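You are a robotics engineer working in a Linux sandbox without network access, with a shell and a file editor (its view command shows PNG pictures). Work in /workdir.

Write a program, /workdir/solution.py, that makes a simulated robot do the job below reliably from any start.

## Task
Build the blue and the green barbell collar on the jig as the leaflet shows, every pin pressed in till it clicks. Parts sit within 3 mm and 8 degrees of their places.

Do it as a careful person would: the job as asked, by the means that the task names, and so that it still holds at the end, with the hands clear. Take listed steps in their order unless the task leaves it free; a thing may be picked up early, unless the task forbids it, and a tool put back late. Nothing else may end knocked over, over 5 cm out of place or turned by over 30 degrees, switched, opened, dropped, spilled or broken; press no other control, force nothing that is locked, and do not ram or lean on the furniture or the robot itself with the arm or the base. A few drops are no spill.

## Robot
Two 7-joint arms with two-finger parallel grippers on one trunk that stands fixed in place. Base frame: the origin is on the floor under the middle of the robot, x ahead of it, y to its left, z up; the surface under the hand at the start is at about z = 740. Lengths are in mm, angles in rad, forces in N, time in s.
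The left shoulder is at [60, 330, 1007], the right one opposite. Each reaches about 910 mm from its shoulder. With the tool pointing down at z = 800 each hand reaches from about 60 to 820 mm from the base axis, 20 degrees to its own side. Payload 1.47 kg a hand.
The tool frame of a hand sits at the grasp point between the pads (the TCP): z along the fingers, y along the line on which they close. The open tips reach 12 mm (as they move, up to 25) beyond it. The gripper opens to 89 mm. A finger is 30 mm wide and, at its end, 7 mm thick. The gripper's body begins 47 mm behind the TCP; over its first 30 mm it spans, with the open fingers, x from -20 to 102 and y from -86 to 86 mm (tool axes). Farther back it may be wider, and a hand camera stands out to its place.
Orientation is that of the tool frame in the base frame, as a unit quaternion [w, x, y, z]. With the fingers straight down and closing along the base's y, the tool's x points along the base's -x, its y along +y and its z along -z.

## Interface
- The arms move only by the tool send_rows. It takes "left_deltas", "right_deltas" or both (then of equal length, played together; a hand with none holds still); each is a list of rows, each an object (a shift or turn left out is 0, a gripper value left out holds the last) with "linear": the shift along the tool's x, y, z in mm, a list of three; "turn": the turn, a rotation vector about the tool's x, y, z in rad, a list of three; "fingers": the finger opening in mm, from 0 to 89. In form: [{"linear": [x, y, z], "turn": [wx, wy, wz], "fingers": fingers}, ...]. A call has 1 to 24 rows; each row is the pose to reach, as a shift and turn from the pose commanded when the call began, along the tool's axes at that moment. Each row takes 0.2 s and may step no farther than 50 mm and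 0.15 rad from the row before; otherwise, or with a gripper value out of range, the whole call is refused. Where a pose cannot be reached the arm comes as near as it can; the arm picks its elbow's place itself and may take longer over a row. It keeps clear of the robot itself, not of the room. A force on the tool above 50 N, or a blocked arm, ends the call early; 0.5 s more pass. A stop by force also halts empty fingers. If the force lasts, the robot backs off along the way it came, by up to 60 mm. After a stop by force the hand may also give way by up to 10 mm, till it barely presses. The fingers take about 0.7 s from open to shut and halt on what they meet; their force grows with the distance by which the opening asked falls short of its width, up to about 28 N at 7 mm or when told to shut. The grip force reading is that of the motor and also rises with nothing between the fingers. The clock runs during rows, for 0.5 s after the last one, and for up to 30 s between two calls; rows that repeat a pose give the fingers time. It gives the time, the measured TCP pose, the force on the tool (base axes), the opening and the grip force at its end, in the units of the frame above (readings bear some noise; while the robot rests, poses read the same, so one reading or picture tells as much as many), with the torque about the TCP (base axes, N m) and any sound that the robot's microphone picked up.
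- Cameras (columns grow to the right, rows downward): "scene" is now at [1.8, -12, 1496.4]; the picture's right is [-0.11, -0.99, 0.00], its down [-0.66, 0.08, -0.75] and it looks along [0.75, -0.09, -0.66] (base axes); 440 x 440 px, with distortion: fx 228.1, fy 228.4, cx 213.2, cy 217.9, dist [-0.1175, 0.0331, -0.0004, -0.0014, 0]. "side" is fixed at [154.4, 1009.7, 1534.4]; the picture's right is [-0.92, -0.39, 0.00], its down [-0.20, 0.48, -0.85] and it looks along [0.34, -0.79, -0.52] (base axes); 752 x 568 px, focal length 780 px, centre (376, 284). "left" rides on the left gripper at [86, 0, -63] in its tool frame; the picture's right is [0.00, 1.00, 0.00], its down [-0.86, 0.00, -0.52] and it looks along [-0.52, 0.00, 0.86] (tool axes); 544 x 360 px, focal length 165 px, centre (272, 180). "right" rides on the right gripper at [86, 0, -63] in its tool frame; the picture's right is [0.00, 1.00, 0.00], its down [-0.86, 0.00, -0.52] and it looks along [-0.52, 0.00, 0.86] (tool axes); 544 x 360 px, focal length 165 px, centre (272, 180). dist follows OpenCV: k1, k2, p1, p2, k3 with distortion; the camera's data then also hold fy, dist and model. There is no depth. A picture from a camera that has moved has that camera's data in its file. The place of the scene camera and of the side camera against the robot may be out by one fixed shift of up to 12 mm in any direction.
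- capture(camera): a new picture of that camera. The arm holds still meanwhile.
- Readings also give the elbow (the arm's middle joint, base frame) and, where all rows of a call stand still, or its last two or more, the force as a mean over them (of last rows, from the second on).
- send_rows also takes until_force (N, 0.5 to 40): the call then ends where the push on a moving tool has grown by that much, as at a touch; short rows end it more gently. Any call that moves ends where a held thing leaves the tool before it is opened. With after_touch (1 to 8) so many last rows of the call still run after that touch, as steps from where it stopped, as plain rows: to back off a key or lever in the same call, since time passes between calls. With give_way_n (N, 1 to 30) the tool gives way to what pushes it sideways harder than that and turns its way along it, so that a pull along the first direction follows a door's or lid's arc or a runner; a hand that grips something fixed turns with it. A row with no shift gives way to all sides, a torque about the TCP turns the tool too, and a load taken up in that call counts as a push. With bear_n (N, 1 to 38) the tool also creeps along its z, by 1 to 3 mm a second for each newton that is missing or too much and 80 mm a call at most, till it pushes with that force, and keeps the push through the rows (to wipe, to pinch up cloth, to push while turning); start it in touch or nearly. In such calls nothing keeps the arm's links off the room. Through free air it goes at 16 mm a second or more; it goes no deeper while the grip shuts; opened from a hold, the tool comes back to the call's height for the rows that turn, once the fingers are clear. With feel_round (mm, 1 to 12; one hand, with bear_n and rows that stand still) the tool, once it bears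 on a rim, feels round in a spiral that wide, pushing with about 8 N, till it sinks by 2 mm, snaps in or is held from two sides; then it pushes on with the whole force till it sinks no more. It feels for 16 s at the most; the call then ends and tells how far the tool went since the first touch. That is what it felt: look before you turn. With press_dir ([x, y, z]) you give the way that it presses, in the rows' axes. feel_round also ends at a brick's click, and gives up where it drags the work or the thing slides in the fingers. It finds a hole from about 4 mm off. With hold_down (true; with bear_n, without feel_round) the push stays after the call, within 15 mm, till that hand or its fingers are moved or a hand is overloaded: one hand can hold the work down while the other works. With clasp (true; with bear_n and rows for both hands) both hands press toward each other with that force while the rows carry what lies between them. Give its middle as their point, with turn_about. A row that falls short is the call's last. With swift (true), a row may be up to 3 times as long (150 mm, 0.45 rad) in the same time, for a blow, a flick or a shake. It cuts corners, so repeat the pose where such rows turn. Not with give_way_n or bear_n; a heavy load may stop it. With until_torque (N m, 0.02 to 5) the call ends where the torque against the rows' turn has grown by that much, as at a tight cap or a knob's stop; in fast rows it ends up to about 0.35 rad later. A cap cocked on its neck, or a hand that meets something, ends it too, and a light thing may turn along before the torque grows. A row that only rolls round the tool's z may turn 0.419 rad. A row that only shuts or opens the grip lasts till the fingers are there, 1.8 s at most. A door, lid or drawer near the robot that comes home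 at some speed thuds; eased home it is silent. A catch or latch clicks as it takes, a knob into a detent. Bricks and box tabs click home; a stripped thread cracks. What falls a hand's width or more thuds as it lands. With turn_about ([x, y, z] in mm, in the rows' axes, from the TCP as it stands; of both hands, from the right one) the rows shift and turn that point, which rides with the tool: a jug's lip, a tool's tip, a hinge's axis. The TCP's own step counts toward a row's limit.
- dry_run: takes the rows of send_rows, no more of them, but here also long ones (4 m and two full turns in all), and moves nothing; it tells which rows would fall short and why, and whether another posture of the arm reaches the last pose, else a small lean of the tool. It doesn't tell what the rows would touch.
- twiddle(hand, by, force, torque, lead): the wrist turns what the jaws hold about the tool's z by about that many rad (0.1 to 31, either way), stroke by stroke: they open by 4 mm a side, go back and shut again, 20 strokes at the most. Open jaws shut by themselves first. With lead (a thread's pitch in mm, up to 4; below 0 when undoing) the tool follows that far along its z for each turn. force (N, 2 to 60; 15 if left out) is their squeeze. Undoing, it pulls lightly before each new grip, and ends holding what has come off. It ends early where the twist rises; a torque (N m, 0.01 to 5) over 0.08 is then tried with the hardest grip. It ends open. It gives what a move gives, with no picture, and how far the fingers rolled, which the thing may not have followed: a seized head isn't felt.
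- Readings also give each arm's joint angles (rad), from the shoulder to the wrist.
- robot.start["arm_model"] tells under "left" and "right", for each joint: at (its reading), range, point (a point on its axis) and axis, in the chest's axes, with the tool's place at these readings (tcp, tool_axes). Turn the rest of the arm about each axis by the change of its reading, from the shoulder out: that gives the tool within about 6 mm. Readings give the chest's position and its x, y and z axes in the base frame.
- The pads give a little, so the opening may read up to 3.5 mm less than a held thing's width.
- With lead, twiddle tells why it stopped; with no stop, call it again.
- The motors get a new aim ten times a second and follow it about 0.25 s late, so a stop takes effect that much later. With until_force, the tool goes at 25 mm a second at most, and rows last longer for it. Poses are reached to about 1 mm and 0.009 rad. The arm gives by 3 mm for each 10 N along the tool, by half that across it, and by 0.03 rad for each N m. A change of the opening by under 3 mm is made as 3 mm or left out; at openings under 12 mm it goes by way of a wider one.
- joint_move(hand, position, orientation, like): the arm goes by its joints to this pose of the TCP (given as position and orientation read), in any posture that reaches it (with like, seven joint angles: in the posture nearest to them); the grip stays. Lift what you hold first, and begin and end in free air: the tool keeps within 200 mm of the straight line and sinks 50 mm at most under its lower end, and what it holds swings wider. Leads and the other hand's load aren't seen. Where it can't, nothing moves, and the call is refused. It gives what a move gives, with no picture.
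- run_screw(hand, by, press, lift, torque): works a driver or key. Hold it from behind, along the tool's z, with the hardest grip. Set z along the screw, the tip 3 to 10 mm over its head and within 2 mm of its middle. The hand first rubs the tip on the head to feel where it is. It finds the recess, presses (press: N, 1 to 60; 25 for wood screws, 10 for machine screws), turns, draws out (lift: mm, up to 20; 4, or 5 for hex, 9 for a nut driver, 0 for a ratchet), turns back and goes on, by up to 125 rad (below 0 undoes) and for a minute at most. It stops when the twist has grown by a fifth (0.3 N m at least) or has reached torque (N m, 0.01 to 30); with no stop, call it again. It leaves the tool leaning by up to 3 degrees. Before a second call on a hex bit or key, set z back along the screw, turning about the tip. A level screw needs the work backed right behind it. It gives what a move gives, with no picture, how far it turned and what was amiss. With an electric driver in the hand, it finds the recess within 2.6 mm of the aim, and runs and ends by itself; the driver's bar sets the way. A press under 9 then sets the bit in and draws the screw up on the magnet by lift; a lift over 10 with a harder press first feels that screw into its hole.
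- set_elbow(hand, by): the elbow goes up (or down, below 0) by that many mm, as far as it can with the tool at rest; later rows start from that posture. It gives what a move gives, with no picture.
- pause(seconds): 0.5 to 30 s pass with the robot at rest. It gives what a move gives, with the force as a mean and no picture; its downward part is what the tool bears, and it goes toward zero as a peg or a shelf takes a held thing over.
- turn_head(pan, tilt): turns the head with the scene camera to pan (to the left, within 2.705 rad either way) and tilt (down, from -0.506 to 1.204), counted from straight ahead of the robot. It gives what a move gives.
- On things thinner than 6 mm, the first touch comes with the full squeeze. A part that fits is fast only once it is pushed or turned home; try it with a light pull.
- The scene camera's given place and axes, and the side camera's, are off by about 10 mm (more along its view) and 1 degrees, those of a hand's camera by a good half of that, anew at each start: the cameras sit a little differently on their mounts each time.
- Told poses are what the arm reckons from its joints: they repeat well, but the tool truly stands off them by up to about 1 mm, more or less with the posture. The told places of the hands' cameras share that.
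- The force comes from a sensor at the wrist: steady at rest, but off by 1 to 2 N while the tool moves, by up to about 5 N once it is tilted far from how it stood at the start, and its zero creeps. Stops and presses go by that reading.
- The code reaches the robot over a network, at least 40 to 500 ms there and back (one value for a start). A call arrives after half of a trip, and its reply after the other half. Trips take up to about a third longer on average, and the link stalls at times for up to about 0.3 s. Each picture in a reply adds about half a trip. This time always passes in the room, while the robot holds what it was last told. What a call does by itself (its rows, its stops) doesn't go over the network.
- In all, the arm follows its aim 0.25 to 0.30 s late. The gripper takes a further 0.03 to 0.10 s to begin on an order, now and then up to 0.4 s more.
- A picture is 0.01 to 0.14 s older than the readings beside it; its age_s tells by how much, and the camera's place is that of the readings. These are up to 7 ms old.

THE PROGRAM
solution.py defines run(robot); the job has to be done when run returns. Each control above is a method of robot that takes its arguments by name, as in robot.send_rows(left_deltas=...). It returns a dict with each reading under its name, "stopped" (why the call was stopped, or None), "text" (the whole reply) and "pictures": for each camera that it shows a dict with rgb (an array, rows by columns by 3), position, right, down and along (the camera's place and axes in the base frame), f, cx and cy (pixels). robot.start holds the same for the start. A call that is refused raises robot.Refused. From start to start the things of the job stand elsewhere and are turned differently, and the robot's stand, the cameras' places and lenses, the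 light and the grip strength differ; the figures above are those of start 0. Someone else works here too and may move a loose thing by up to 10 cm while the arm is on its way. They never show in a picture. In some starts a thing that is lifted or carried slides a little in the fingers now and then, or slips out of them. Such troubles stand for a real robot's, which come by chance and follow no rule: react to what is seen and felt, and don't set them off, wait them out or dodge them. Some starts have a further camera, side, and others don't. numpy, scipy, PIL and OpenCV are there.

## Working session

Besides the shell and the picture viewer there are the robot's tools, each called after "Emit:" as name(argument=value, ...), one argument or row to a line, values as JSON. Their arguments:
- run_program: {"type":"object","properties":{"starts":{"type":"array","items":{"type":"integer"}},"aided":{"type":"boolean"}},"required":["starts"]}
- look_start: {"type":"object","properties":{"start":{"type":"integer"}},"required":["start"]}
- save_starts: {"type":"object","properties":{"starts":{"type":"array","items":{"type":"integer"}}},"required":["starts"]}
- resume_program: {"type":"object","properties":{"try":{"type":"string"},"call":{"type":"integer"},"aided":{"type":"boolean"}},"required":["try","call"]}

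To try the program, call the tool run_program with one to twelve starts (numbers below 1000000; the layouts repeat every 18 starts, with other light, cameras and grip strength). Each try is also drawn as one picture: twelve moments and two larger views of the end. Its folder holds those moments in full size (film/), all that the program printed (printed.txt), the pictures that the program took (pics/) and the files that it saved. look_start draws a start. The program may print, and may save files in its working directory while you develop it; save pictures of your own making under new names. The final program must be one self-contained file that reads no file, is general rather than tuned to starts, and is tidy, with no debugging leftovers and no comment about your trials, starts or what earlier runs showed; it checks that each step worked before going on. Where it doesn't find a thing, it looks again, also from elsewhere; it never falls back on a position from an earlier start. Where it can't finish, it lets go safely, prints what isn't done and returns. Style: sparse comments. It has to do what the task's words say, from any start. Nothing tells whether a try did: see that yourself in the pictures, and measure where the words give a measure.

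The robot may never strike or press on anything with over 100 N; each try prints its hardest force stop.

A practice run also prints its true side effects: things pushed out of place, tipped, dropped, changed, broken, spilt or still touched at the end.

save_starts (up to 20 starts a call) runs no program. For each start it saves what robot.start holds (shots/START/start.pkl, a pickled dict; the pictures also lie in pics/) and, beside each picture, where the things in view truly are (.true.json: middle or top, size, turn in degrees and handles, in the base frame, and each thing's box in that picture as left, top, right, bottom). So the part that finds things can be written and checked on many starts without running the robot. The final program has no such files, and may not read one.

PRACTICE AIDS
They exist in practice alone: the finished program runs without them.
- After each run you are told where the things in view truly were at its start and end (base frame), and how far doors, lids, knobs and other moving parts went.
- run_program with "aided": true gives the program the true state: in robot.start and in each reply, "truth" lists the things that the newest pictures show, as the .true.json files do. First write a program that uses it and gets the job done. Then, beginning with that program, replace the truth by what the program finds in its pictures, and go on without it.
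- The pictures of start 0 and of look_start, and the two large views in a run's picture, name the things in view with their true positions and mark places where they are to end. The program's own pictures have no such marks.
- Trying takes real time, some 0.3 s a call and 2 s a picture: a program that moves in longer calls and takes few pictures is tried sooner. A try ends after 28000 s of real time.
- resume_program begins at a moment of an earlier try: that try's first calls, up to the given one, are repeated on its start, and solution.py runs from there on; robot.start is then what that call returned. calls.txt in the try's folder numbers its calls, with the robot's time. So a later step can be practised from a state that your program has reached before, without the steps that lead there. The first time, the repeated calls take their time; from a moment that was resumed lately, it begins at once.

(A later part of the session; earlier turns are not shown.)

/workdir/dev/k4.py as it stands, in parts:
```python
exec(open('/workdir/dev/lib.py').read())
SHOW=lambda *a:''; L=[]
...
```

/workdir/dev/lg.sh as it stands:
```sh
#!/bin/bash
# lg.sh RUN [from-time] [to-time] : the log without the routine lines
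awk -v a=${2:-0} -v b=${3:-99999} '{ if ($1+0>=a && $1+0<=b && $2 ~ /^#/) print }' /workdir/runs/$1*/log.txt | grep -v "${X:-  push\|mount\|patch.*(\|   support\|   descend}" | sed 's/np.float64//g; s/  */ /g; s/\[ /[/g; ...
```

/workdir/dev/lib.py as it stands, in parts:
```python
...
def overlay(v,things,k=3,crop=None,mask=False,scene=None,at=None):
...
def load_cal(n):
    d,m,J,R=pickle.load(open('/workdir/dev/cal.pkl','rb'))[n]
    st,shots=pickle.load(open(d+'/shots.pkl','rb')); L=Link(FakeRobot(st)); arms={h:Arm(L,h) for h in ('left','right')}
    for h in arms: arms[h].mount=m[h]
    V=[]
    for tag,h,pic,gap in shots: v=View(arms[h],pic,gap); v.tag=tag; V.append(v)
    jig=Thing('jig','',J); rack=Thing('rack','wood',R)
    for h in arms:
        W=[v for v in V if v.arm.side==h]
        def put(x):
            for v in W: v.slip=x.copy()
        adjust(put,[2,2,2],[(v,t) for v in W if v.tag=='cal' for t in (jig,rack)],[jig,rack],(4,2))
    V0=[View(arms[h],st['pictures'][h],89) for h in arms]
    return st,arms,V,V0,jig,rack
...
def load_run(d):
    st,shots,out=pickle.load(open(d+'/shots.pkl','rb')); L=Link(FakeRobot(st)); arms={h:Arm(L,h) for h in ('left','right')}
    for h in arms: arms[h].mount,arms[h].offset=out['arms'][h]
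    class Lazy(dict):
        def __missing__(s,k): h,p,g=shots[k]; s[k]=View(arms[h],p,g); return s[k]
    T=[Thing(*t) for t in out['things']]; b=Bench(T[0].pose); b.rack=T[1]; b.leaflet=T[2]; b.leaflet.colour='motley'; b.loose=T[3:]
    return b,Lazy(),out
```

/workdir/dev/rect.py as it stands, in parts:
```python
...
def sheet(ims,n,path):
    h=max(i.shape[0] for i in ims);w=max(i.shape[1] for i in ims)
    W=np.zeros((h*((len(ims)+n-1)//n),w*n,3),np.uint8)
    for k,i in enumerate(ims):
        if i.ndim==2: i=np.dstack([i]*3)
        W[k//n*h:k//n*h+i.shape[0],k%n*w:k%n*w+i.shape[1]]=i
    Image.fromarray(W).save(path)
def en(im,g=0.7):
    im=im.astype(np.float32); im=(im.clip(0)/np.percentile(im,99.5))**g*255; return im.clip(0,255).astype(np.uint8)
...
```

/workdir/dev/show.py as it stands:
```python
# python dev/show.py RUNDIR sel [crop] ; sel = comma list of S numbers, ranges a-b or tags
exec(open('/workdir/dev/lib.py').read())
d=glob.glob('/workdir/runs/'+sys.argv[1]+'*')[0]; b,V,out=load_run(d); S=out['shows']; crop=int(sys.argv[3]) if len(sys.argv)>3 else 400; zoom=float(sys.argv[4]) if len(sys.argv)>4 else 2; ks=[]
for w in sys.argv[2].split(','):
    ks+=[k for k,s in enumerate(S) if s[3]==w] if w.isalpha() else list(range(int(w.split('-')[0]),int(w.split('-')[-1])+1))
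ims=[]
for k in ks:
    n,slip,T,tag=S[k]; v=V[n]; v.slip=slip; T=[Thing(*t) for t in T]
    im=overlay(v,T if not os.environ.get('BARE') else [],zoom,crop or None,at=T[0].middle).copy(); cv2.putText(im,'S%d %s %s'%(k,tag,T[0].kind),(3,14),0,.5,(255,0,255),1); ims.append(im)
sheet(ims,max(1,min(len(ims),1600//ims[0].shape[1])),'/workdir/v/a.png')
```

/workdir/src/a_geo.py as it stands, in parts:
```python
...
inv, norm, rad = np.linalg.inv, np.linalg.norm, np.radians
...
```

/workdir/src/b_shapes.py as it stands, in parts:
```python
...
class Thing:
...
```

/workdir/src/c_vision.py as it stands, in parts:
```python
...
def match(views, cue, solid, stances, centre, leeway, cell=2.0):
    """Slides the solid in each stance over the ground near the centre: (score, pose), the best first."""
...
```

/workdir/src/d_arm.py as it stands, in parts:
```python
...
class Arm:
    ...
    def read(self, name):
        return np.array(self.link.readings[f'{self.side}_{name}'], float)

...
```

```bash
cd /workdir && cat runs/020_start9/printed.txt | head; ls -la runs/020_start9 | head -12; X="  push\|mount\|patch.*(\|   support\|worth" dev/lg.sh 020_start9 150 460 | cut -c1-150| head -40; grep "TASK\|SWEEP" runs/020_start9/log.txt | cut -c1-100 | head -32
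```

```text
total 1240
drwxr-xr-x  4 agent agent   4096 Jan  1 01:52 .
drwxr-xr-x 54 agent agent   4096 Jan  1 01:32 ..
-rw-r--r--  1 agent agent  28861 Jan  1  1970 calls.txt
drwxr-xr-x  2 agent agent   4096 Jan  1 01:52 film
-rw-r--r--  1 agent agent 954747 Jan  1  1970 film.png
-rw-r--r--  1 agent agent  15788 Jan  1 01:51 log.txt
drwxr-xr-x  2 agent agent   4096 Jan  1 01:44 pics
-rw-r--r--  1 agent agent      0 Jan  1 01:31 printed.txt
-rw-r--r--  1 agent agent 117386 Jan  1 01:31 solution.py
-rw-r--r--  1 agent agent 124178 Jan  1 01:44 states.pkl
 178 #125 TASK -1 pin of the blue lever real 142
 193 #134 pin [747.3 -28.3 744.1] [(1.12), (0.98), (0.38)] [747.6 -20.6 745.6] S0
 193 #134 pin [747.3 -28.3 744.1] [(0.45), (0.39), (0.24)] [753.2 -44.3 745.6] S1
 206 #140 SWEEP right 24.98 [0.1 -100. 0.] lean 24.0
 220 #149 descend [0.8 -0.2 0.7]
 226 #152 swept 100.0 13.1 S2
 237 #162 pin [747.7 -98.5 745.6] [(1.31), (1.0), (0.85)] [745.8 -70.9 745.6] S3
 237 #162 pin [747.7 -98.5 745.6] [(0.81), (0.46), (0.16)] [745.1 -102.7 745.6] S4
 237 #162 pin [747.7 -98.5 745.6] [(0.46), (0.47), (0.16)] [782.6 -84.3 745.6] S5
 237 #164 SWEEP right 19.9 [0.2 -140. 0.] lean 12.0
 251 #174 descend [-0.6 -0.7 9.6]
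 251 #174 SETBACK the fingers met something on the way down
 253 #177 SWEEP right 21.85 [0.2 -136. 0.] lean 12.0
 269 #188 descend [0.7 -0.1 8.8]
 269 #188 SETBACK the fingers met something on the way down
 271 #191 SWEEP right 21.85 [0.2 -136. 0.] lean 12.0
 290 #203 descend [-0.1 -0.3 8.8]
 290 #203 SETBACK the fingers met something on the way down
 292 #206 SWEEP right 21.96 [0.1 -68. 0.] lean 12.0
 310 #218 descend [1.5 0.8 10.]
 310 #218 SETBACK the fingers met something on the way down
 313 #221 SWEEP right 27.9 [0.2 -140. 0.] lean 12.0
 332 #234 descend [-0.5 -0.8 9.7]
 332 #234 SETBACK the fingers met something on the way down
 334 #237 SWEEP right 28.64 [0.1 -68. 0.] lean 12.0
 350 #246 SETBACK the hand met something
 352 #249 SWEEP right 28.93 [0.2 -140. 0.] lean 12.0
 373 #261 descend [1.9 0.6 9.7]
 373 #261 SETBACK the fingers met something on the way down
 375 #264 SWEEP right 28.93 [0.2 -140. 0.] lean 12.0
 394 #276 descend [2.1 0.4 9.6]
 394 #276 SETBACK the fingers met something on the way down
 396 #279 SWEEP right 33.73 [0.1 -52. 0.] lean 24.0
 415 #291 descend [1.1 1. 7.2]
 415 #291 SETBACK the fingers met something on the way down
 418 #294 SWEEP right 33.73 [0.1 -52. 0.] lean 24.0
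 432 #303 descend [0.4 -0.9 7.3]
 432 #303 SETBACK the fingers met something on the way down
 435 #306 SWEEP right 35.9 [0.2 -140. 0.] lean 12.0
 454 #319 descend [1.4 0.1 10.4]
 178 #125 TASK -1 pin of the blue lever real 142
 206 #140 SWEEP right 24.98 [   0.1 -100.     0. ] lean 24.0
 237 #164 SWEEP right 19.9 [   0.2 -140.     0. ] lean 12.0
 253 #177 SWEEP right 21.85 [   0.2 -136.     0. ] lean 12.0
 271 #191 SWEEP right 21.85 [   0.2 -136.     0. ] lean 12.0
 292 #206 SWEEP right 21.96 [  0.1 -68.    0. ] lean 12.0
 313 #221 SWEEP right 27.9 [   0.2 -140.     0. ] lean 12.0
 334 #237 SWEEP right 28.64 [  0.1 -68.    0. ] lean 12.0
 352 #249 SWEEP right 28.93 [   0.2 -140.     0. ] lean 12.0
 375 #264 SWEEP right 28.93 [   0.2 -140.     0. ] lean 12.0
 396 #279 SWEEP right 33.73 [  0.1 -52.    0. ] lean 24.0
 418 #294 SWEEP right 33.73 [  0.1 -52.    0. ] lean 24.0
 435 #306 SWEEP right 35.9 [   0.2 -140.     0. ] lean 12.0
 456 #322 SWEEP right 36.04 [  0.1 -68.    0. ] lean 12.0
 476 #337 SWEEP right 38.76 [   0.2 -140.     0. ] lean 12.0
 495 #352 SWEEP right 38.76 [   0.2 -140.     0. ] lean 12.0
 516 #365 TASK 0 hinge jaw of the blue collar real 391
 572 #405 TASK 1 hinge jaw of the green collar real 435
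 620 #441 TASK 2 catch jaw of the blue collar real 467
 670 #478 TASK 3 catch jaw of the green collar real 504
 721 #517 TASK 4 lever jaw of the blue collar real 540
 771 #555 TASK 5 lever jaw of the green collar real 574
 828 #594 TASK 6 lever of the blue collar real 612
 887 #636 TASK 7 lever of the green collar real 652
1066 #782 TASK 8 pin of the blue lever real 753
1076 #787 SWEEP right 19.45 [  0.1 -72.    0. ] lean 12.0
1092 #800 SWEEP right 20.39 [  0.1 -72.    0. ] lean 12.0
1112 #814 SWEEP right 27.45 [  0.1 -72.    0. ] lean 12.0
1132 #829 SWEEP right 28.39 [  0.1 -72.    0. ] lean 12.0
1154 #846 SWEEP right 35.13 [  0.1 -72.    0. ] lean 12.0
1175 #862 SWEEP right 36.07 [  0.1 -72.    0. ] lean 12.0
1195 #876 SWEEP right 43.06 [  0.1 -72.    0. ] lean 12.0
```

View /workdir/runs/020_start9/film.png

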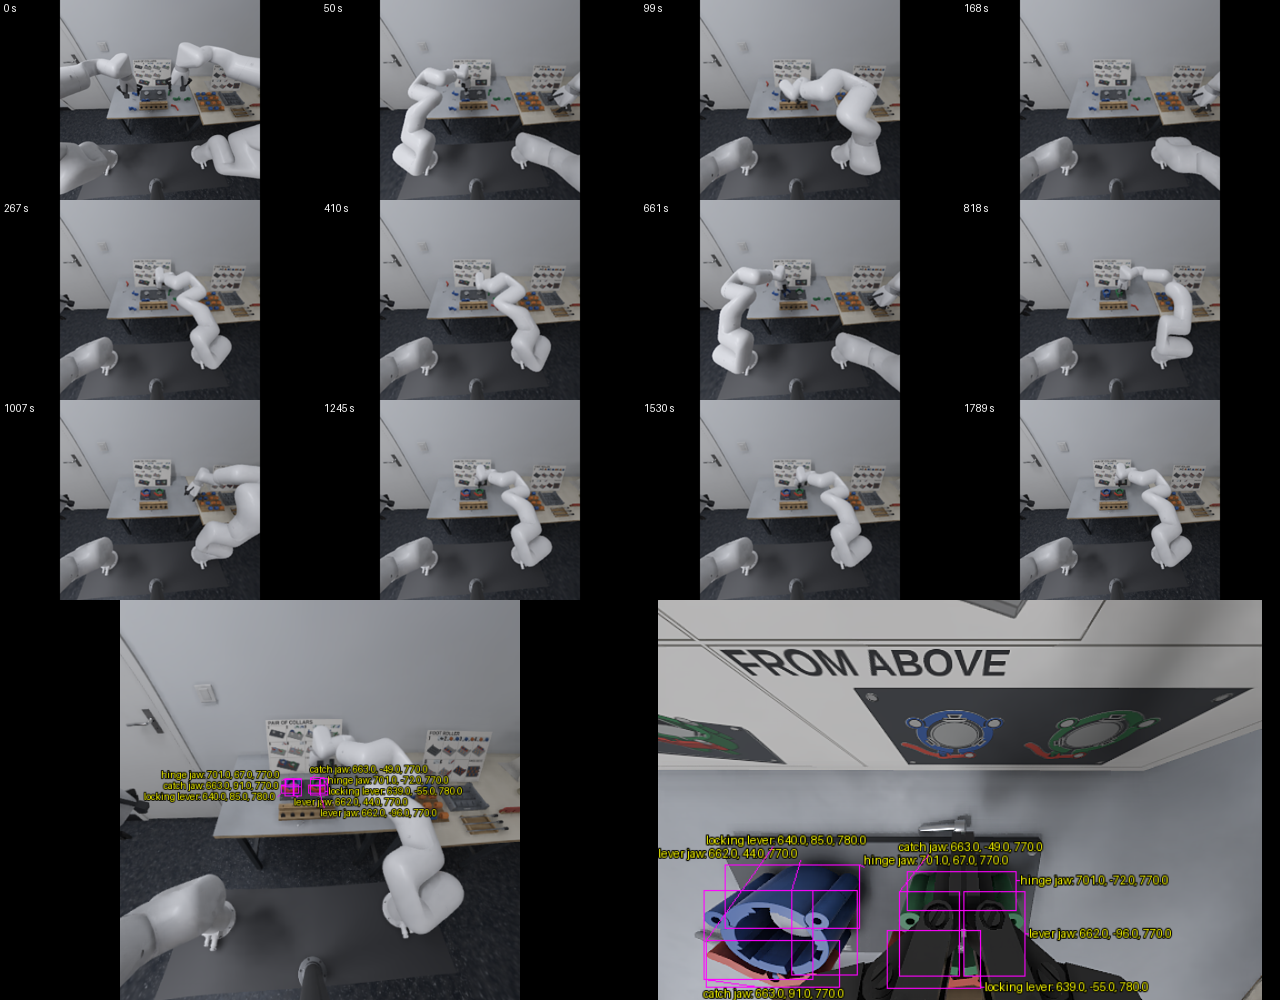

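```bash
cd /workdir && free -m; cat /sys/fs/cgroup/memory.max /sys/fs/cgroup/memory.peak /sys/fs/cgroup/memory.events 2>&1 | head -12; ulimit -a | grep -i "cpu\|mem"; dmesg 2>/dev/null | tail -5; tail -4 runs/020_start9/log.txt | cut -c1-200; grep -c . runs/020_start9/log.txt; ls -la --time-style=full-iso runs/020_start*/log.txt | awk '{print $7,$9}'
```

```text
               total        used        free      shared  buff/cache   available
Mem:            3984         303        3750          13         109        3681
Swap:              0           0           0
cat: /sys/fs/cgroup/memory.max: No such file or directory
cat: /sys/fs/cgroup/memory.peak: No such file or directory
cat: /sys/fs/cgroup/memory.events: No such file or directory
max locked memory           (kbytes, -l) 8192
max memory size             (kbytes, -m) unlimited
cpu time                   (seconds, -t) unlimited
virtual memory              (kbytes, -v) unlimited
1768 #1293 SETBACK the fingers met something on the way down
1770 #1296 SWEEP right 152.36 [  0.1 -72.    0. ] lean 12.0
1787 #1307    descend [0.3 0.6 8.3]
1787 #1307 SETBACK the fingers met something on the way down
272
01:57:24.058093994 runs/020_start0/log.txt
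01:52:58.782348754 runs/020_start1/log.txt
01:52:55.023476826 runs/020_start10/log.txt
01:57:23.948038425 runs/020_start11/log.txt
01:58:59.436381794 runs/020_start2/log.txt
02:50:39.187901167 runs/020_start3/log.txt
01:56:18.203801101 runs/020_start4/log.txt
01:54:01.227073278 runs/020_start7/log.txt
01:58:00.302820388 runs/020_start8/log.txt
01:51:58.360654517 runs/020_start9/log.txt
```

```bash
cd /workdir && grep -n "TASK\|LOST\|SETBACK" runs/020_start3/log.txt | cut -c1-110 | tail -12; t=$(grep "TASK 13" runs/020_start3/log.txt | awk '{print $1}'); X="  push\|mount\|patch.*(\|   support\|worth\|descend" W=140 dev/lg.sh 020_start3 $t | head -60
```

```text
82: 550 #348 TASK 6 lever of the blue collar real 408
91: 606 #386 TASK 7 lever of the green collar real 447
111: 796 #516 TASK 8 pin of the blue lever real 559
138: 894 #582 TASK 9 pin of the blue catch jaw real 629
184:1144 #744 TASK 10 pin of the blue lever jaw real 791
214:1230 #806 TASK 11 pin of the green lever real 877
224:1275 #835 SETBACK stopped in row 2 (right hand): the held thing left the tool; the commanded pose is now t
225:1275 #836 LOST pin [329.9 180.9 844.3] 0.0 S51
263:1515 #981 TASK 12 pin of the green catch jaw real 1108
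294:1617 #1046 TASK 13 pin of the green lever jaw real 1201
437:3611 #2241 SETBACK the fingers did not get the pin
506:4473 #2751 SETBACK the fingers did not get the pin
1617 #1046 pressed -0.2 1
1617 #1046 TASK 13 pin of the green lever jaw real 1201
1639 #1058 pin [445.5 -151.4 744.] [(0.61), (-0.31), (-0.07)] [431.7 -150.5 745.5] S67
1728 #1126 glints [(0.51, ([447., -151.])), (0.5, ([719., -221.])), (0.44, ([865., -213.])), (0.42, ([773., -217.])), (0.41, ([691., 27.])),
1744 #1135 pin [505.5 62.6 754.] [(0.82), (0.66), (0.77)] [501.2 58.2 755.5] S68
1744 #1135 pin [505.5 62.6 754.] [(0.56), (0.45), (0.45)] [502.7 88.9 755.5] S69
1744 #1137 SWEEP left 9.85 [-38.3 142.9 0.] lean 0.0
1771 #1151 swept 148.0 -0.5 S70
1786 #1161 pin [465. 192.9 755.5] [(0.29), (0.29), (0.27)] [434. 160.3 745.5] S71
1806 #1173 pin [507.5 -73.4 754.] [(0.92), (0.87), (0.66)] [501. -74. 755.5] S72
1806 #1173 pin [507.5 -73.4 754.] [(0.31), (0.53), (0.53)] [511.9 -92.5 755.5] S73
1806 #1175 SWEEP right 9.74 [0. -140. 0.] lean 0.0
1833 #1190 swept 140.0 -0.5 S74
1848 #1201 pin [501. -205.5 755.5] [(0.27), (0.29), (0.23)] [530.5 -174. 745.5] S75
1862 #1210 pin [623.5 -133.4 754.] [(0.75), (-0.1), (0.56)] [620.8 -139.5 755.5] S76
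1882 #1223 glints [(0.69, ([445., -153.])), (0.52, ([723., -223.])), (0.41, ([859., -209.])), (0.4, ([751., -217.])), (0.38, ([417., -147.])
1900 #1233 pin [445.5 -153.4 744.] [(-0.29), (-0.26), (0.52)] [443.8 -158.8 745.5] S77
1913 #1242 pin [505.5 -83.4 754.] [(0.89), (0.8), (0.67)] [501. -73.4 755.5] S78
1913 #1242 pin [505.5 -83.4 754.] [(0.7), (0.6), (0.52)] [501.4 -114.4 755.5] S79
1923 #1248 SWEEP left 9.81 [0. -140. 0.] lean 0.0
1950 #1264 swept 140.0 0.2 S80
1974 #1278 pin [501.1 -204.2 755.5] [(0.29), (0.28), (0.24)] [469.5 -180.4 745.5] S81
1994 #1290 pin [505.5 56.6 754.] [(0.78), (0.8), (0.58)] [499. 54.9 755.5] S82
2022 #1306 glints [(0.7, ([447., -151.])), (0.52, ([723., -223.])), (0.41, ([751., -219.])), (0.4, ([861., -211.])), (0.38, ([403., -147.]))
2040 #1316 pin [447.5 -151.4 744.] [(-0.11), (-0.38), (0.54)] [432.2 -150.6 745.5] S83
2053 #1325 pin [505.5 -81.4 754.] [(0.83), (0.89), (0.66)] [500.8 -74.2 755.5] S84
2053 #1325 pin [505.5 -81.4 754.] [(0.79), (0.66), (0.7)] [501.5 -111.4 755.5] S85
2065 #1331 SWEEP left 9.88 [0. -140. 0.] lean 0.0
2093 #1346 swept 140.0 -0.4 S86
2118 #1360 pin [500.9 -205.6 755.5] [(0.26), (0.27), (0.22)] [530.3 -174.5 745.5] S87
2138 #1372 pin [505.5 58.6 754.] [(0.71), (0.73), (0.76)] [501.9 61.8 755.5] S88
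2166 #1388 glints [(0.7, ([447., -151.])), (0.5, ([723., -223.])), (0.4, ([751., -219.])), (0.39, ([657., -85.])), (0.39, ([861., -211.])), 
2184 #1398 pin [447.5 -151.4 744.] [(-0.12), (-0.29), (0.55)] [447.5 -148.3 745.5] S89
2198 #1407 pin [505.5 -81.4 754.] [(0.81), (0.91), (0.71)] [505.1 -72. 755.5] S90
2198 #1407 pin [505.5 -81.4 754.] [(0.65), (0.56), (0.23)] [501.4 -111.7 755.5] S91
2198 #1409 SWEEP right 10.82 [0. -140. 0.] lean 0.0
2229 #1425 swept 140.0 0.0 S92
2241 #1435 pin [505.1 -203. 755.5] [(0.29), (0.29), (0.23)] [470.7 -180.9 745.5] S93
2261 #1447 pin [505.5 58.6 754.] [(0.69), (0.75), (0.54)] [500.4 54.8 755.5] S94
2287 #1463 glints [(0.69, ([445., -153.])), (0.49, ([721., -223.])), (0.41, ([749., -219.])), (0.39, ([777., -219.])), (0.39, ([687., -191.]
2305 #1473 pin [445.5 -153.4 744.] [(-0.37), (-0.03), (0.51)] [443.1 -158.6 745.5] S95
2319 #1482 pin [505.5 -83.4 754.] [(0.9), (0.9), (0.65)] [501.2 -73.5 755.5] S96
2319 #1482 pin [505.5 -83.4 754.] [(0.69), (0.62), (0.52)] [501.6 -114.3 755.5] S97
2330 #1488 SWEEP left 10.7 [-0.1 264. 0.] lean 0.0
2362 #1503 swept 264.0 0.4 S98
2377 #1513 pin [501.2 181.1 755.5] [(0.23), (0.31), (0.29)] [472.5 148.3 745.5] S99
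2391 #1522 pin [505.5 60.6 754.] [(0.7), (0.66), (0.7)] [501. 70.9 755.5] S100
2410 #1534 glints [(0.44, ([459., 113.])), (0.42, ([313., 49.])), (0.4, ([313., 21.])), (0.37, ([459., 85.])), (0.36, ([459., 35.])), (0.32,
2426 #1543 pin [509.5 66.6 754.] [(0.9), (0.8), (0.8)] [501.9 61.9 755.5] S101
2426 #1543 pin [509.5 66.6 754.] [(0.42), (0.51), (0.3)] [502.9 90.7 755.5] S102
2441 #1549 SWEEP right 9.8 [-0. 128. 0.] lean 0.0
2465 #1562 swept 128.0 0.6 S103
2486 #1576 pin [501.9 180.3 755.5] [(0.27), (0.27), (0.27)] [519.7 159.2 745.5] S104
2506 #1588 pin [507.5 -69.4 754.] [(0.9), (0.87), (0.63)] [505.8 -72. 755.5] S105
2506 #1588 pin [507.5 -69.4 754.] [(0.36), (0.3), (0.38)] [493.9 -55.4 755.5] S106
2506 #1590 SWEEP right 10.92 [-0.1 260. 0.] lean 0.0
2539 #1606 swept 260.0 -0.0 S107
2563 #1620 pin [505.8 179. 755.5] [(0.1), (-0.04), (0.29)] [521.8 153.1 745.5] S108
2583 #1633 glints [(0.46, ([481., 115.])), (0.42, ([313., -21.])), (0.39, ([483., 65.])), (0.33, ([687., 91.])), (0.32, ([459., 11.])), (0.3
2600 #1642 pin [509.5 66.6 754.] [(0.73), (0.66), (0.55)] [501.1 54.3 755.5] S109
```

```bash
cd /workdir && python dev/show.py 020_start3 67,77,83,89,68,72,78,82 400 3
```

```text
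(no output)
```

View /workdir/v/a.png

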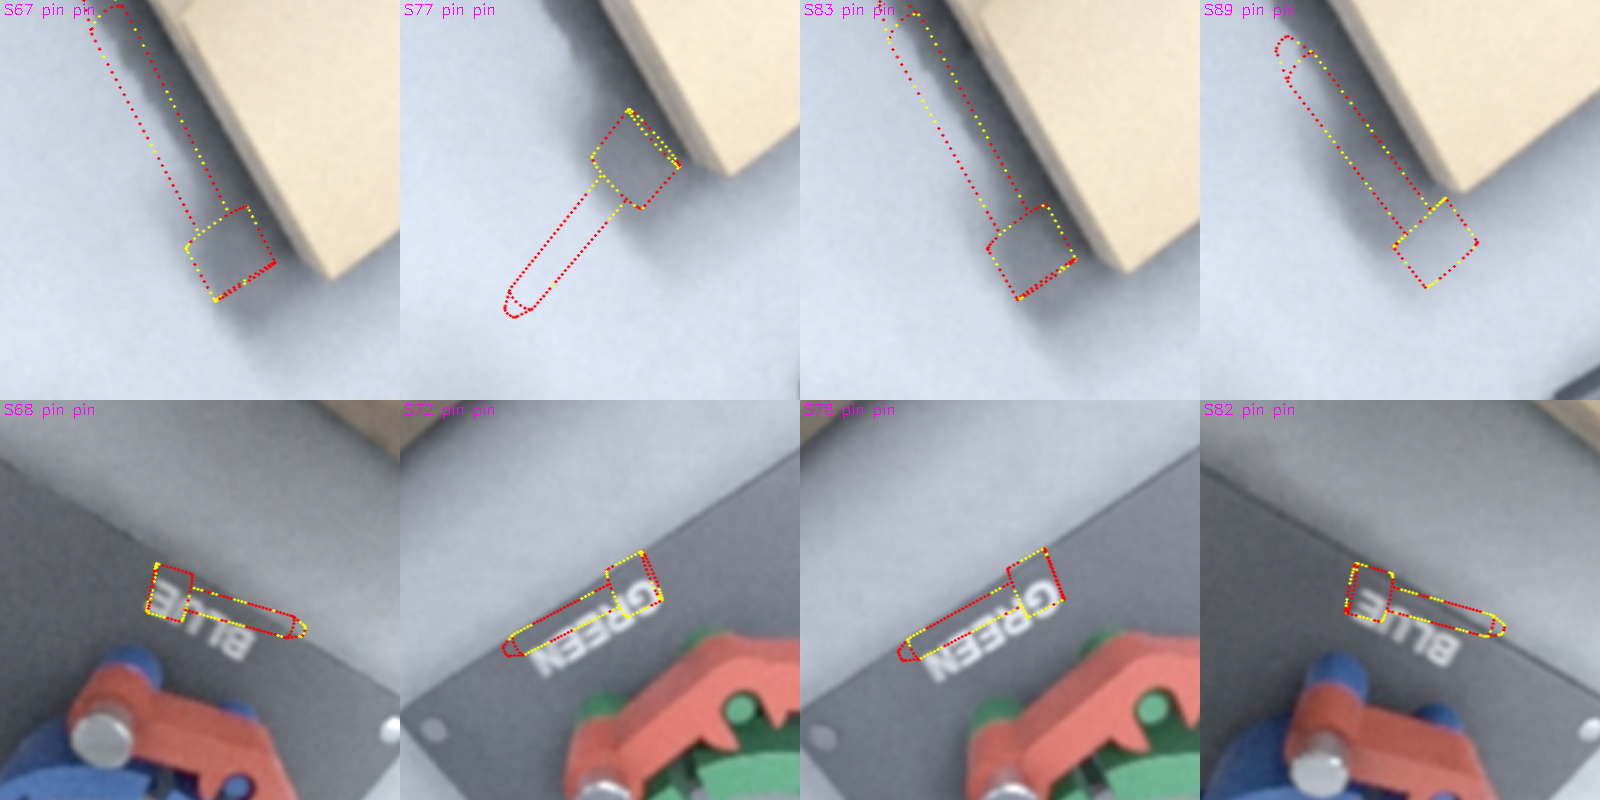

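```bash
cd /workdir && X="  push\|mount\|patch.*(\|   support\|worth\|descend\|probe\|touch\|base" W=200 dev/lg.sh 020_start3 780 1620 | grep -v "inspect\|pressed\|deliver"
```

```text
 796 #516 glints [(0.77, ([515., -281.])), (0.75, ([467., 99.])), (0.75, ([337., 177.])), (0.74, ([359., 25.])), (0.71, ([449., 187.])), (0.62, ([441., 257.])), (0.54, ([479., 73.])), (0.53, ([445., -
 796 #516 TASK 8 pin of the blue lever real 559
 817 #528 pin [515.5 -281.4 744.] [(1.21), (1.19), (0.89)] [509.7 -279.2 745.5] S26
 817 #528 pin [515.5 -281.4 744.] [(0.03), (0.46), (0.46)] [509. -263.7 745.5] S27
 817 #530 PLAN pin of the blue lever right 0.85 True opening 27.8 lean 28.0 56.0
 826 #535 relocate pin 0.53 111 [510.3 -279.6 745.5] S28
 839 #544 grip pin gap 12.1 width 11.8 miss [-0.7 0.1 -0.2] [-0.7 0.4 0.]
 892 #580 > heard: snap
 894 #582 TASK 9 pin of the blue catch jaw real 629
 913 #594 pin [467.5 98.6 744.] [(1.66), (1.6), (0.92)] [471.5 93.1 745.5] S30
 913 #594 pin [467.5 98.6 744.] [(0.59), (0.52), (-0.06)] [458.2 74.4 745.5] S31
 922 #600 SWEEP right 9.23 [-0. 92. 0.] lean 0.0
 943 #614 swept 92.0 70.3 S32
 967 #628 pin [471.5 105.8 745.5] [(1.78), (1.32), (0.91)] [464.4 103.6 745.5] S33
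 967 #628 pin [471.5 105.8 745.5] [(0.44), (0.58), (0.18)] [474.8 79.2 745.5] S34
 967 #630 SWEEP left 10.6 [-0. 84. 0.] lean 0.0
 987 #643 swept 84.0 50.1 S35
1001 #654 pin [464.4 128.5 745.5] [(1.8), (1.25), (0.81)] [465. 119.8 745.5] S36
1001 #654 pin [464.4 128.5 745.5] [(0.6), (0.32), (0.62)] [476.7 102.7 745.5] S37
1010 #660 SWEEP right 11.14 [-0. 72. 0.] lean 0.0
1033 #674 swept 72.0 -0.0 S38
1057 #688 pin [465. 182.8 745.5] [(1.12), (1.25), (0.85)] [490.2 160.9 745.5] S39
1057 #688 pin [465. 182.8 745.5] [(1.12), (1.02), (0.69)] [455.7 187.9 745.5] S40
1057 #688 pin [465. 182.8 745.5] [(0.37), (0.47), (0.31)] [449.5 179.2 745.5] S41
1057 #690 PLAN pin of the blue catch jaw left 3.16 True opening 27.8 lean 24.0 60.0
1070 #696 relocate pin 0.63 129 [454.7 189.8 745.5] S42
1081 #703 grip pin gap 12.1 width 11.8 miss [-0.2 0.3 -1.4] [0. -1. 0.5]
1141 #742 > heard: snap
1144 #744 TASK 10 pin of the blue lever jaw real 791
1154 #753 pin [490.2 160.9 745.5] [(1.16), (1.01), (0.75)] [490.5 161.2 745.5] S44
1154 #753 pin [490.2 160.9 745.5] [(-0.03), (0.34), (0.34)] [495.5 136.8 745.5] S45
1154 #755 PLAN pin of the blue lever jaw left 1.63 True opening 27.8 lean 52.0 32.0
1164 #760 relocate pin 0.62 150 [490.4 162.3 745.5] S46
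1174 #767 grip pin gap 11.6 width 11.8 miss [0.3 0.1 -0.4] [0. -2.2 2.1]
1228 #804 > heard: snap
1230 #806 TASK 11 pin of the green lever real 877
1246 #816 pin [337.5 176.6 744.] [(1.4), (0.93), (0.92)] [339.5 178.5 745.5] S48
1246 #816 pin [337.5 176.6 744.] [(0.47), (0.45), (0.38)] [306.9 147.6 745.5] S49
1255 #822 PLAN pin of the green lever right 0.87 True opening 27.8 lean 28.0 56.0
1262 #826 relocate pin 0.67 112 [338.6 178.5 745.5] S50
1272 #832 grip pin gap 11.6 width 11.8 miss [-0.3 0.1 0.2] [-1.5 2. 2.3]
1275 #835 > stopped in row 2 (right hand): the held thing left the tool; the commanded pose is now the measured one
1275 #835 SETBACK stopped in row 2 (right hand): the held thing left the tool; the commanded pose is now the measured one
1275 #836 LOST pin [329.9 180.9 844.3] 0.0 S51
1302 #852 glints [(0.8, ([357., 29.])), (0.72, ([439., 259.])), (0.41, ([445., 231.])), (0.4, ([481., 119.])), (0.39, ([663., -53.])), (0.35, ([363., 57.])), (0.67, ([505., 69.])), (0.44, ([505., -69.
1318 #861 pin [505.5 68.6 754.] [(0.84), (0.87), (0.82)] [500.5 62.8 755.5] S52
1318 #861 pin [505.5 68.6 754.] [(0.07), (0.47), (0.47)] [498.6 51.4 755.5] S53
1318 #863 SWEEP left 9.72 [-0. 128. 0.] lean 0.0
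1344 #876 swept 128.0 -0.6 S54
1359 #887 pin [500.5 182.4 755.5] [(0.3), (0.18), (0.29)] [533.9 148.5 745.5] S55
1373 #896 pin [359.5 24.6 744.] [(1.21), (1.24), (0.5)] [359.6 29.1 745.5] S56
1373 #896 pin [359.5 24.6 744.] [(-0.25), (-0.12), (-0.12)] [367.1 39.2 745.5] S57
1386 #902 SWEEP right 14.35 [-0. 172. 0.] lean 0.0
1414 #916 swept 172.0 0.1 S58
1437 #930 pin [359.5 192. 745.5] [(1.46), (1.27), (0.88)] [358.3 197.9 745.5] S59
1437 #930 pin [359.5 192. 745.5] [(-0.05), (0.08), (0.5)] [350.5 220.4 745.5] S60
1445 #936 PLAN pin of the green lever right 1.04 True opening 27.8 lean 28.0 56.0
1453 #940 relocate pin 0.62 152 [358.4 197.2 745.5] S61
1462 #946 grip pin gap 11.6 width 11.8 miss [-0.9 0.1 -0.5] [-0.9 0.4 -0.1]
1513 #979 > heard: snap
1515 #981 TASK 12 pin of the green catch jaw real 1108
1520 #982 > right hand out of reach, approached as far as the arm can: row 19 (row 19: joint 6, 7 at its end (1 is at the shoulder); short by 7.0 mm and 0.052 rad)
1539 #992 pin [441.5 256.6 744.] [(1.28), (1.21), (0.88)] [442. 256.8 745.5] S63
1539 #992 pin [441.5 256.6 744.] [(0.57), (0.35), (-0.08)] [456. 235.5 745.5] S64
1539 #994 PLAN pin of the green catch jaw left 1.32 True opening 27.8 lean 47.0 37.0
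1548 #999 relocate pin 0.65 150 [440.9 257.4 745.5] S65
1558 #1005 grip pin gap 11.6 width 11.8 miss [0.3 0.1 -0.5] [0.7 -2. 1.5]
1614 #1044 > heard: snap
1617 #1046 TASK 13 pin of the green lever jaw real 1201
```

View /workdir/runs/020_start3/film.png

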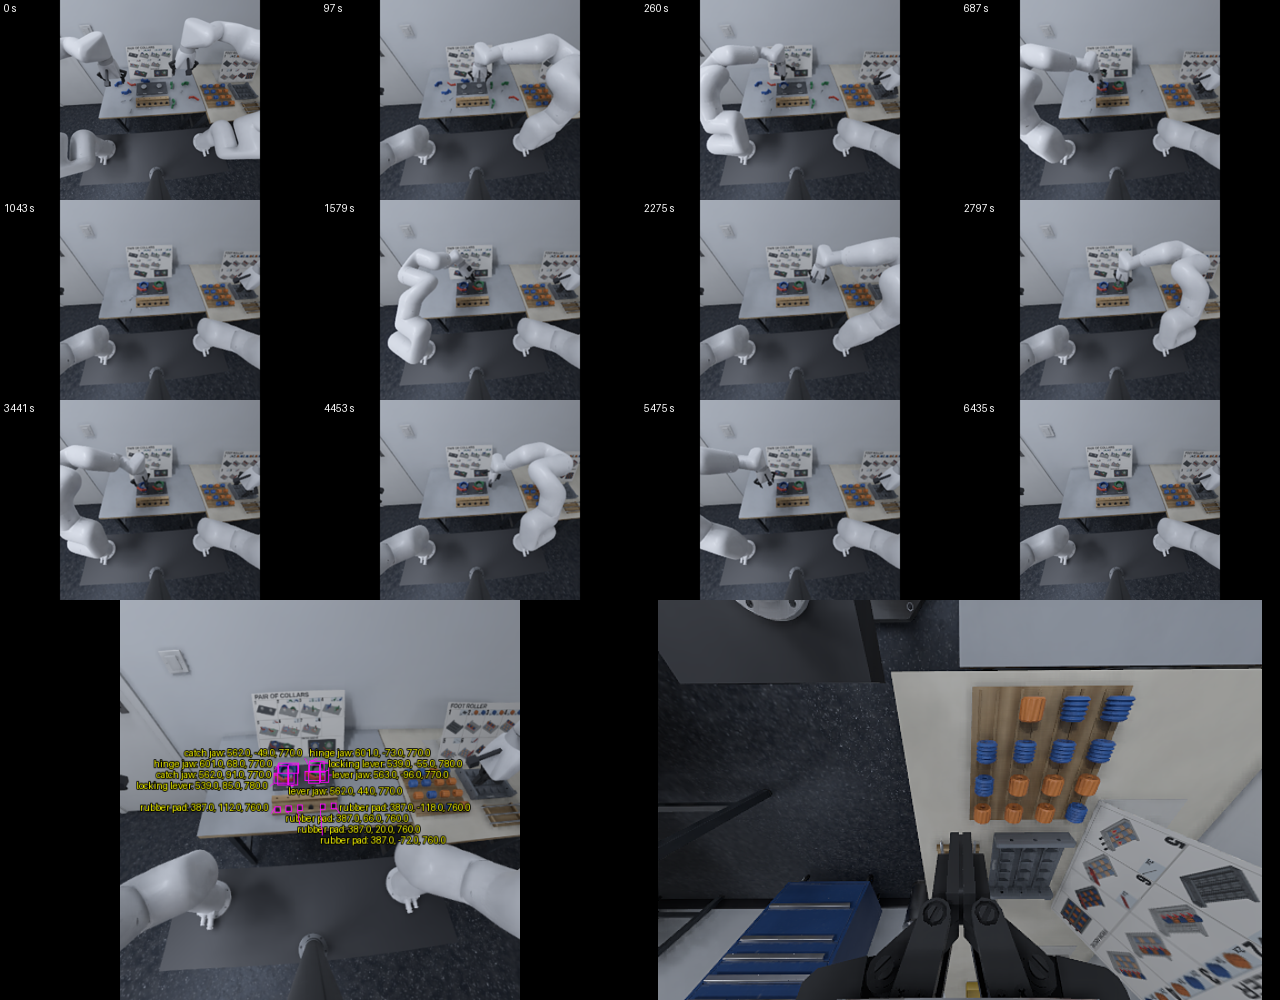

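```bash
cd /workdir && cat > dev/vs.py <<'E'
# python dev/vs.py RUN S<k>|n count [zoom] : consecutive views
exec(open('/workdir/dev/lib.py').read())
b,V,out=load_run(glob.glob('/workdir/runs/'+sys.argv[1]+'*')[0]); a=sys.argv[2]; n=out['shows'][int(a[1:])][0] if a[0]=='S' else int(a); z=float(sys.argv[4]) if len(sys.argv)>4 else 1
ims=[]
for k in range(n,n+int(sys.argv[3])):
    im=cv2.resize(en(V[k].image),None,fx=z,fy=z,interpolation=cv2.INTER_CUBIC).copy(); cv2.putText(im,str(k),(3,14),0,.5,(255,0,255),1); ims.append(im)
sheet(ims,max(1,min(len(ims),1700//ims[0].shape[1])),'/workdir/v/a.png')
E
python dev/vs.py 020_start3 S51 4 1.5
```

```text
(no output)
```

View /workdir/v/a.png

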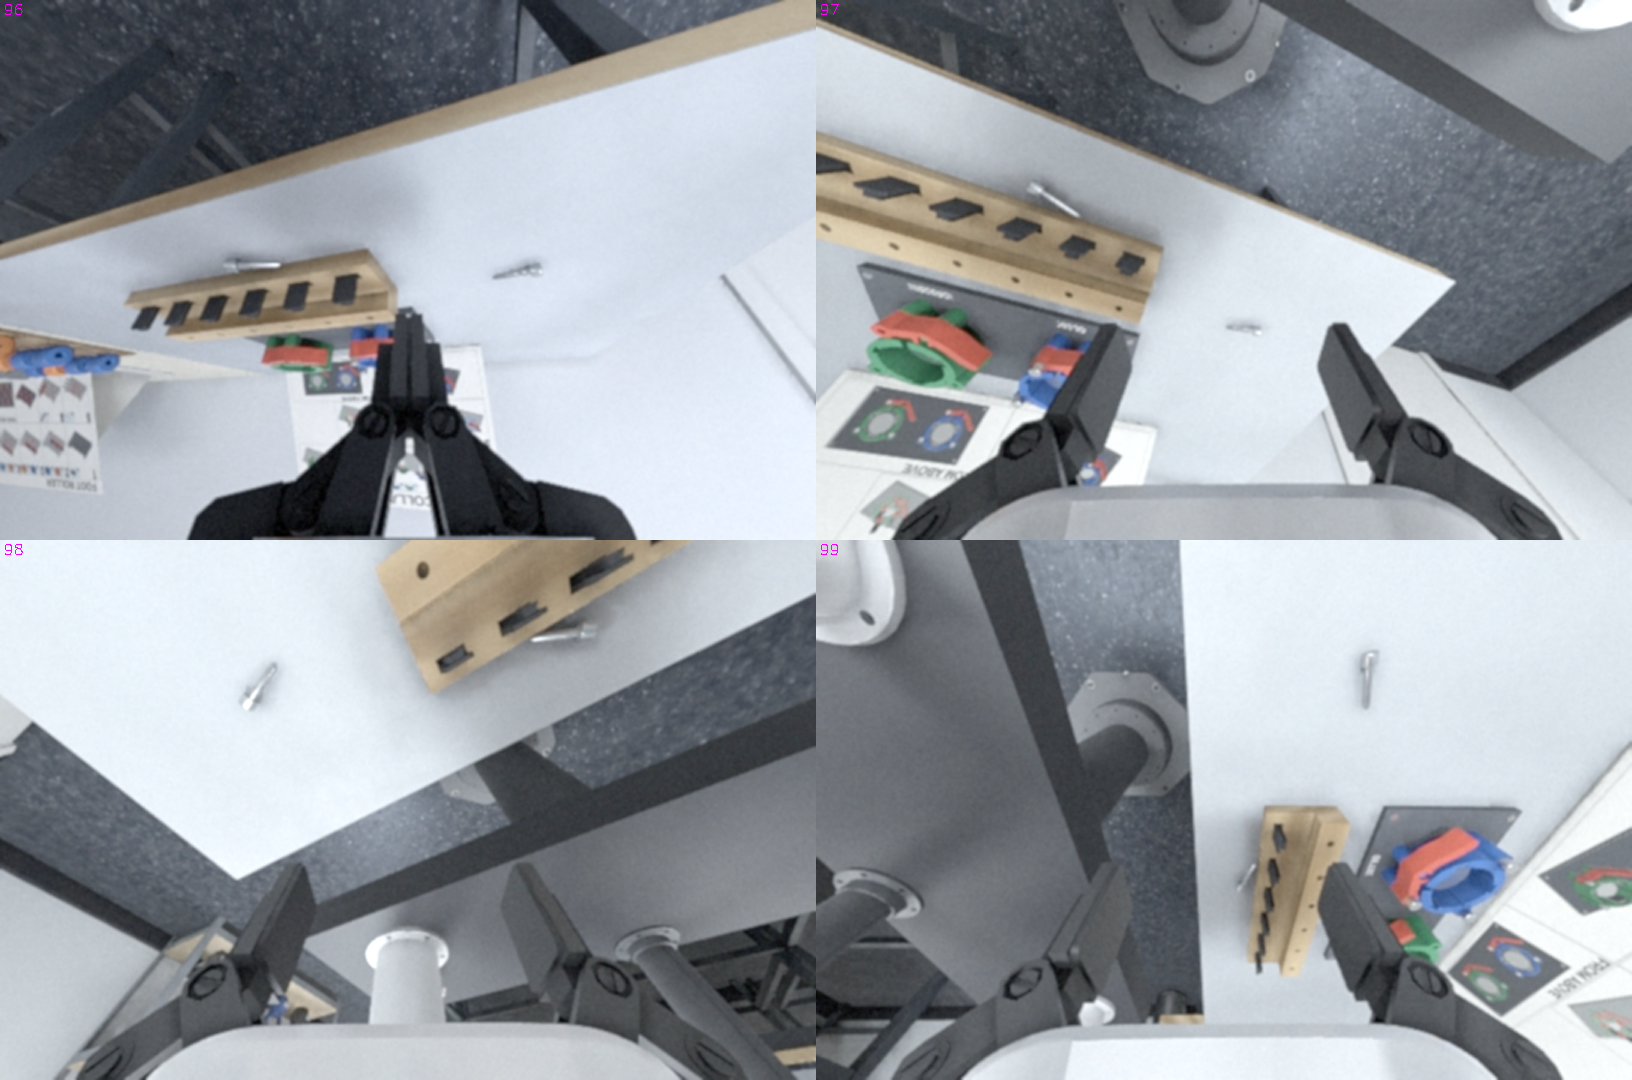

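```bash
cd /workdir && ls runs/020_start9/pics | grep png | sed -n '24,40p' | tr '\n' ' '; grep -c capture runs/020_start9/calls.txt; grep capture runs/020_start9/calls.txt | sed -n '26,34p'; python - <<'E'
import sys,glob,cv2,numpy as np
sys.path.insert(0,'/workdir/dev')
from rect import sheet,en
F=sorted(glob.glob('/workdir/runs/020_start9/pics/*.png')); print(len(F))
E
```

```text
117_right.png 121_right.png 126_right.png 130_right.png 135_right.png 140_right.png 150_left.png 155_left.png 160_left.png 181_right.png 187_right.png 191_right.png 420_left.png 436_left.png 451_left.png 461_right.png 474_right.png 78
125 178.0 s capture
130 186.8 s capture
134 193.2 s capture
152 226.2 s capture
158 233.0 s capture
162 236.7 s capture
376 534.3 s capture
391 555.2 s capture
405 572.0 s capture
82
```

```bash
cd /workdir && python - <<'E'
import sys,glob,cv2,numpy as np
sys.path.insert(0,'/workdir/dev')
from rect import sheet,en
from PIL import Image
ims=[en(np.float32(Image.open(f'/workdir/runs/020_start9/pics/{n}.png').convert('RGB'))) for n in ('155_left','160_left','187_right','191_right')]
sheet([cv2.resize(i,None,fx=1.5,fy=1.5,interpolation=cv2.INTER_CUBIC) for i in ims],2,'/workdir/v/a.png')
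E
```

```text
(no output)
```

View /workdir/v/a.png

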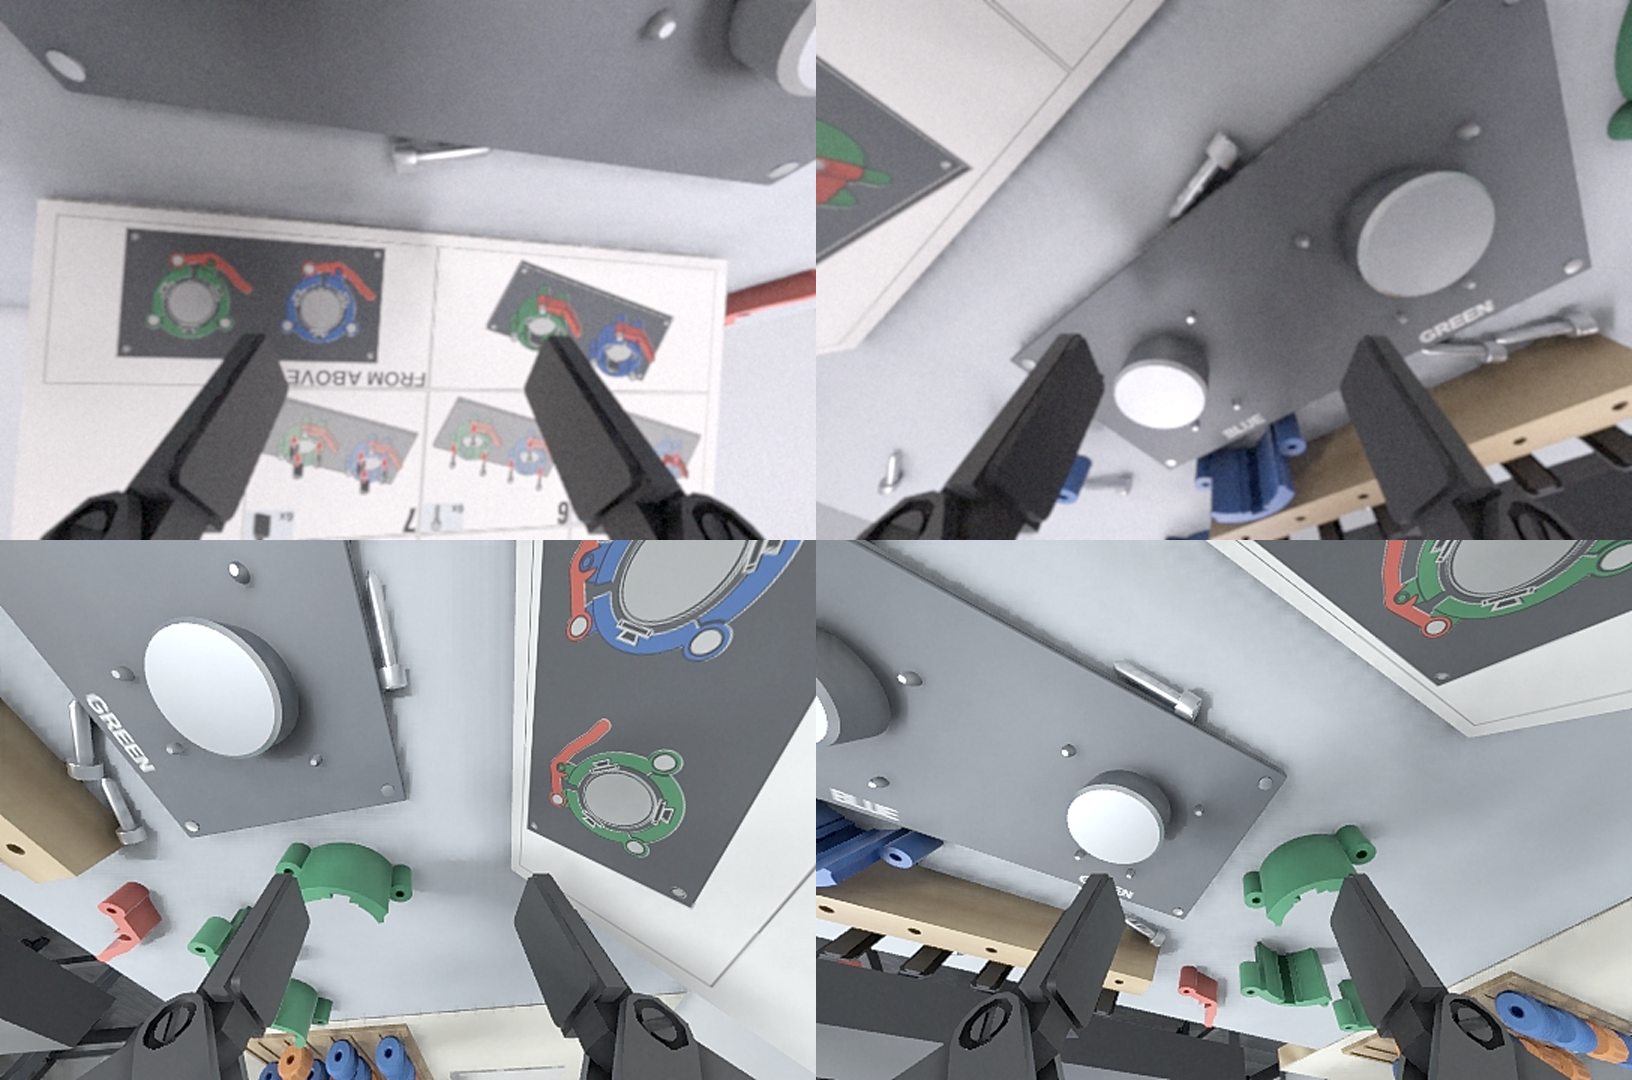

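```bash
cd /workdir && cat dev/pinset.py; cat > dev/k5.py <<'E'
exec(open('/workdir/dev/lib.py').read())
import re
ims=[]; W=[]
for d in sorted(glob.glob('/workdir/runs/020_*')):
    if not os.path.exists(d+'/shots.pkl'): continue
    b,V,out=load_run(d); seen=[]
    for l in open(d+'/log.txt'):
        m=re.match(r'.*#\d+ pin \[.*?\] \[(.*?)\] \[(.*)\] S(\d+)',l)
        if not m: continue
        w=max(float(x) for x in re.findall(r'\((-?[\d.]+)\)',m[1])); W.append(w); k=int(m[3]); n,slip,T,tag=out['shows'][k]; T=[Thing(*t) for t in T]
        if .62<w<1.08 and all(norm(T[0].middle-s)>12 for s in seen):
            seen.append(T[0].middle); im=overlay(V[n],T,1.7,175,at=T[0].middle).copy(); cv2.putText(im,'%s S%d %.2f'%(d[-2:],k,w),(3,14),0,.45,(255,0,255),1); ims.append((w,im))
print(np.histogram(W,np.arange(0,2,.1))[0],len(ims))
sheet([i for w,i in sorted(ims,key=lambda x:x[0])],9,'/workdir/v/a.png')
E
python dev/k5.py
```

```text
exec(open('/workdir/dev/lib.py').read())
import re,io
SHOW=lambda *a:''
def cases(pats=('013','014','017','018')):
  for d in sorted(d for p in pats for d in glob.glob('/workdir/runs/'+p+'*')):
    if not os.path.exists(d+'/shots.pkl'): continue
    b,V,out=load_run(d); S=out['shows']; b.loose=[t for t in b.loose if t.kind!='pin']; last=-1
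    for l in open(d+'/log.txt'):
        m=re.search(r' pin \[(.*?)\] (\[.*\]) (\[.*\]) S(\d+)',l)
        if m:
            n=S[int(m[4])][0]
            if n!=last: yield d[-11:]+' S'+m[4],b,[V[n],V[n+1]],np.array(m[1].split(),float),Thing(*S[int(m[4])][2][0])
            last=n
def quiet(f,*a):
    with contextlib.redirect_stdout(io.StringIO()) as s: r=f(*a)
    return r,s.getvalue().replace('np.float64','')
[ 2  3 41 41 41 55 33 34 29 29  3  8 23 32 18  8  5  2  1] 34
```

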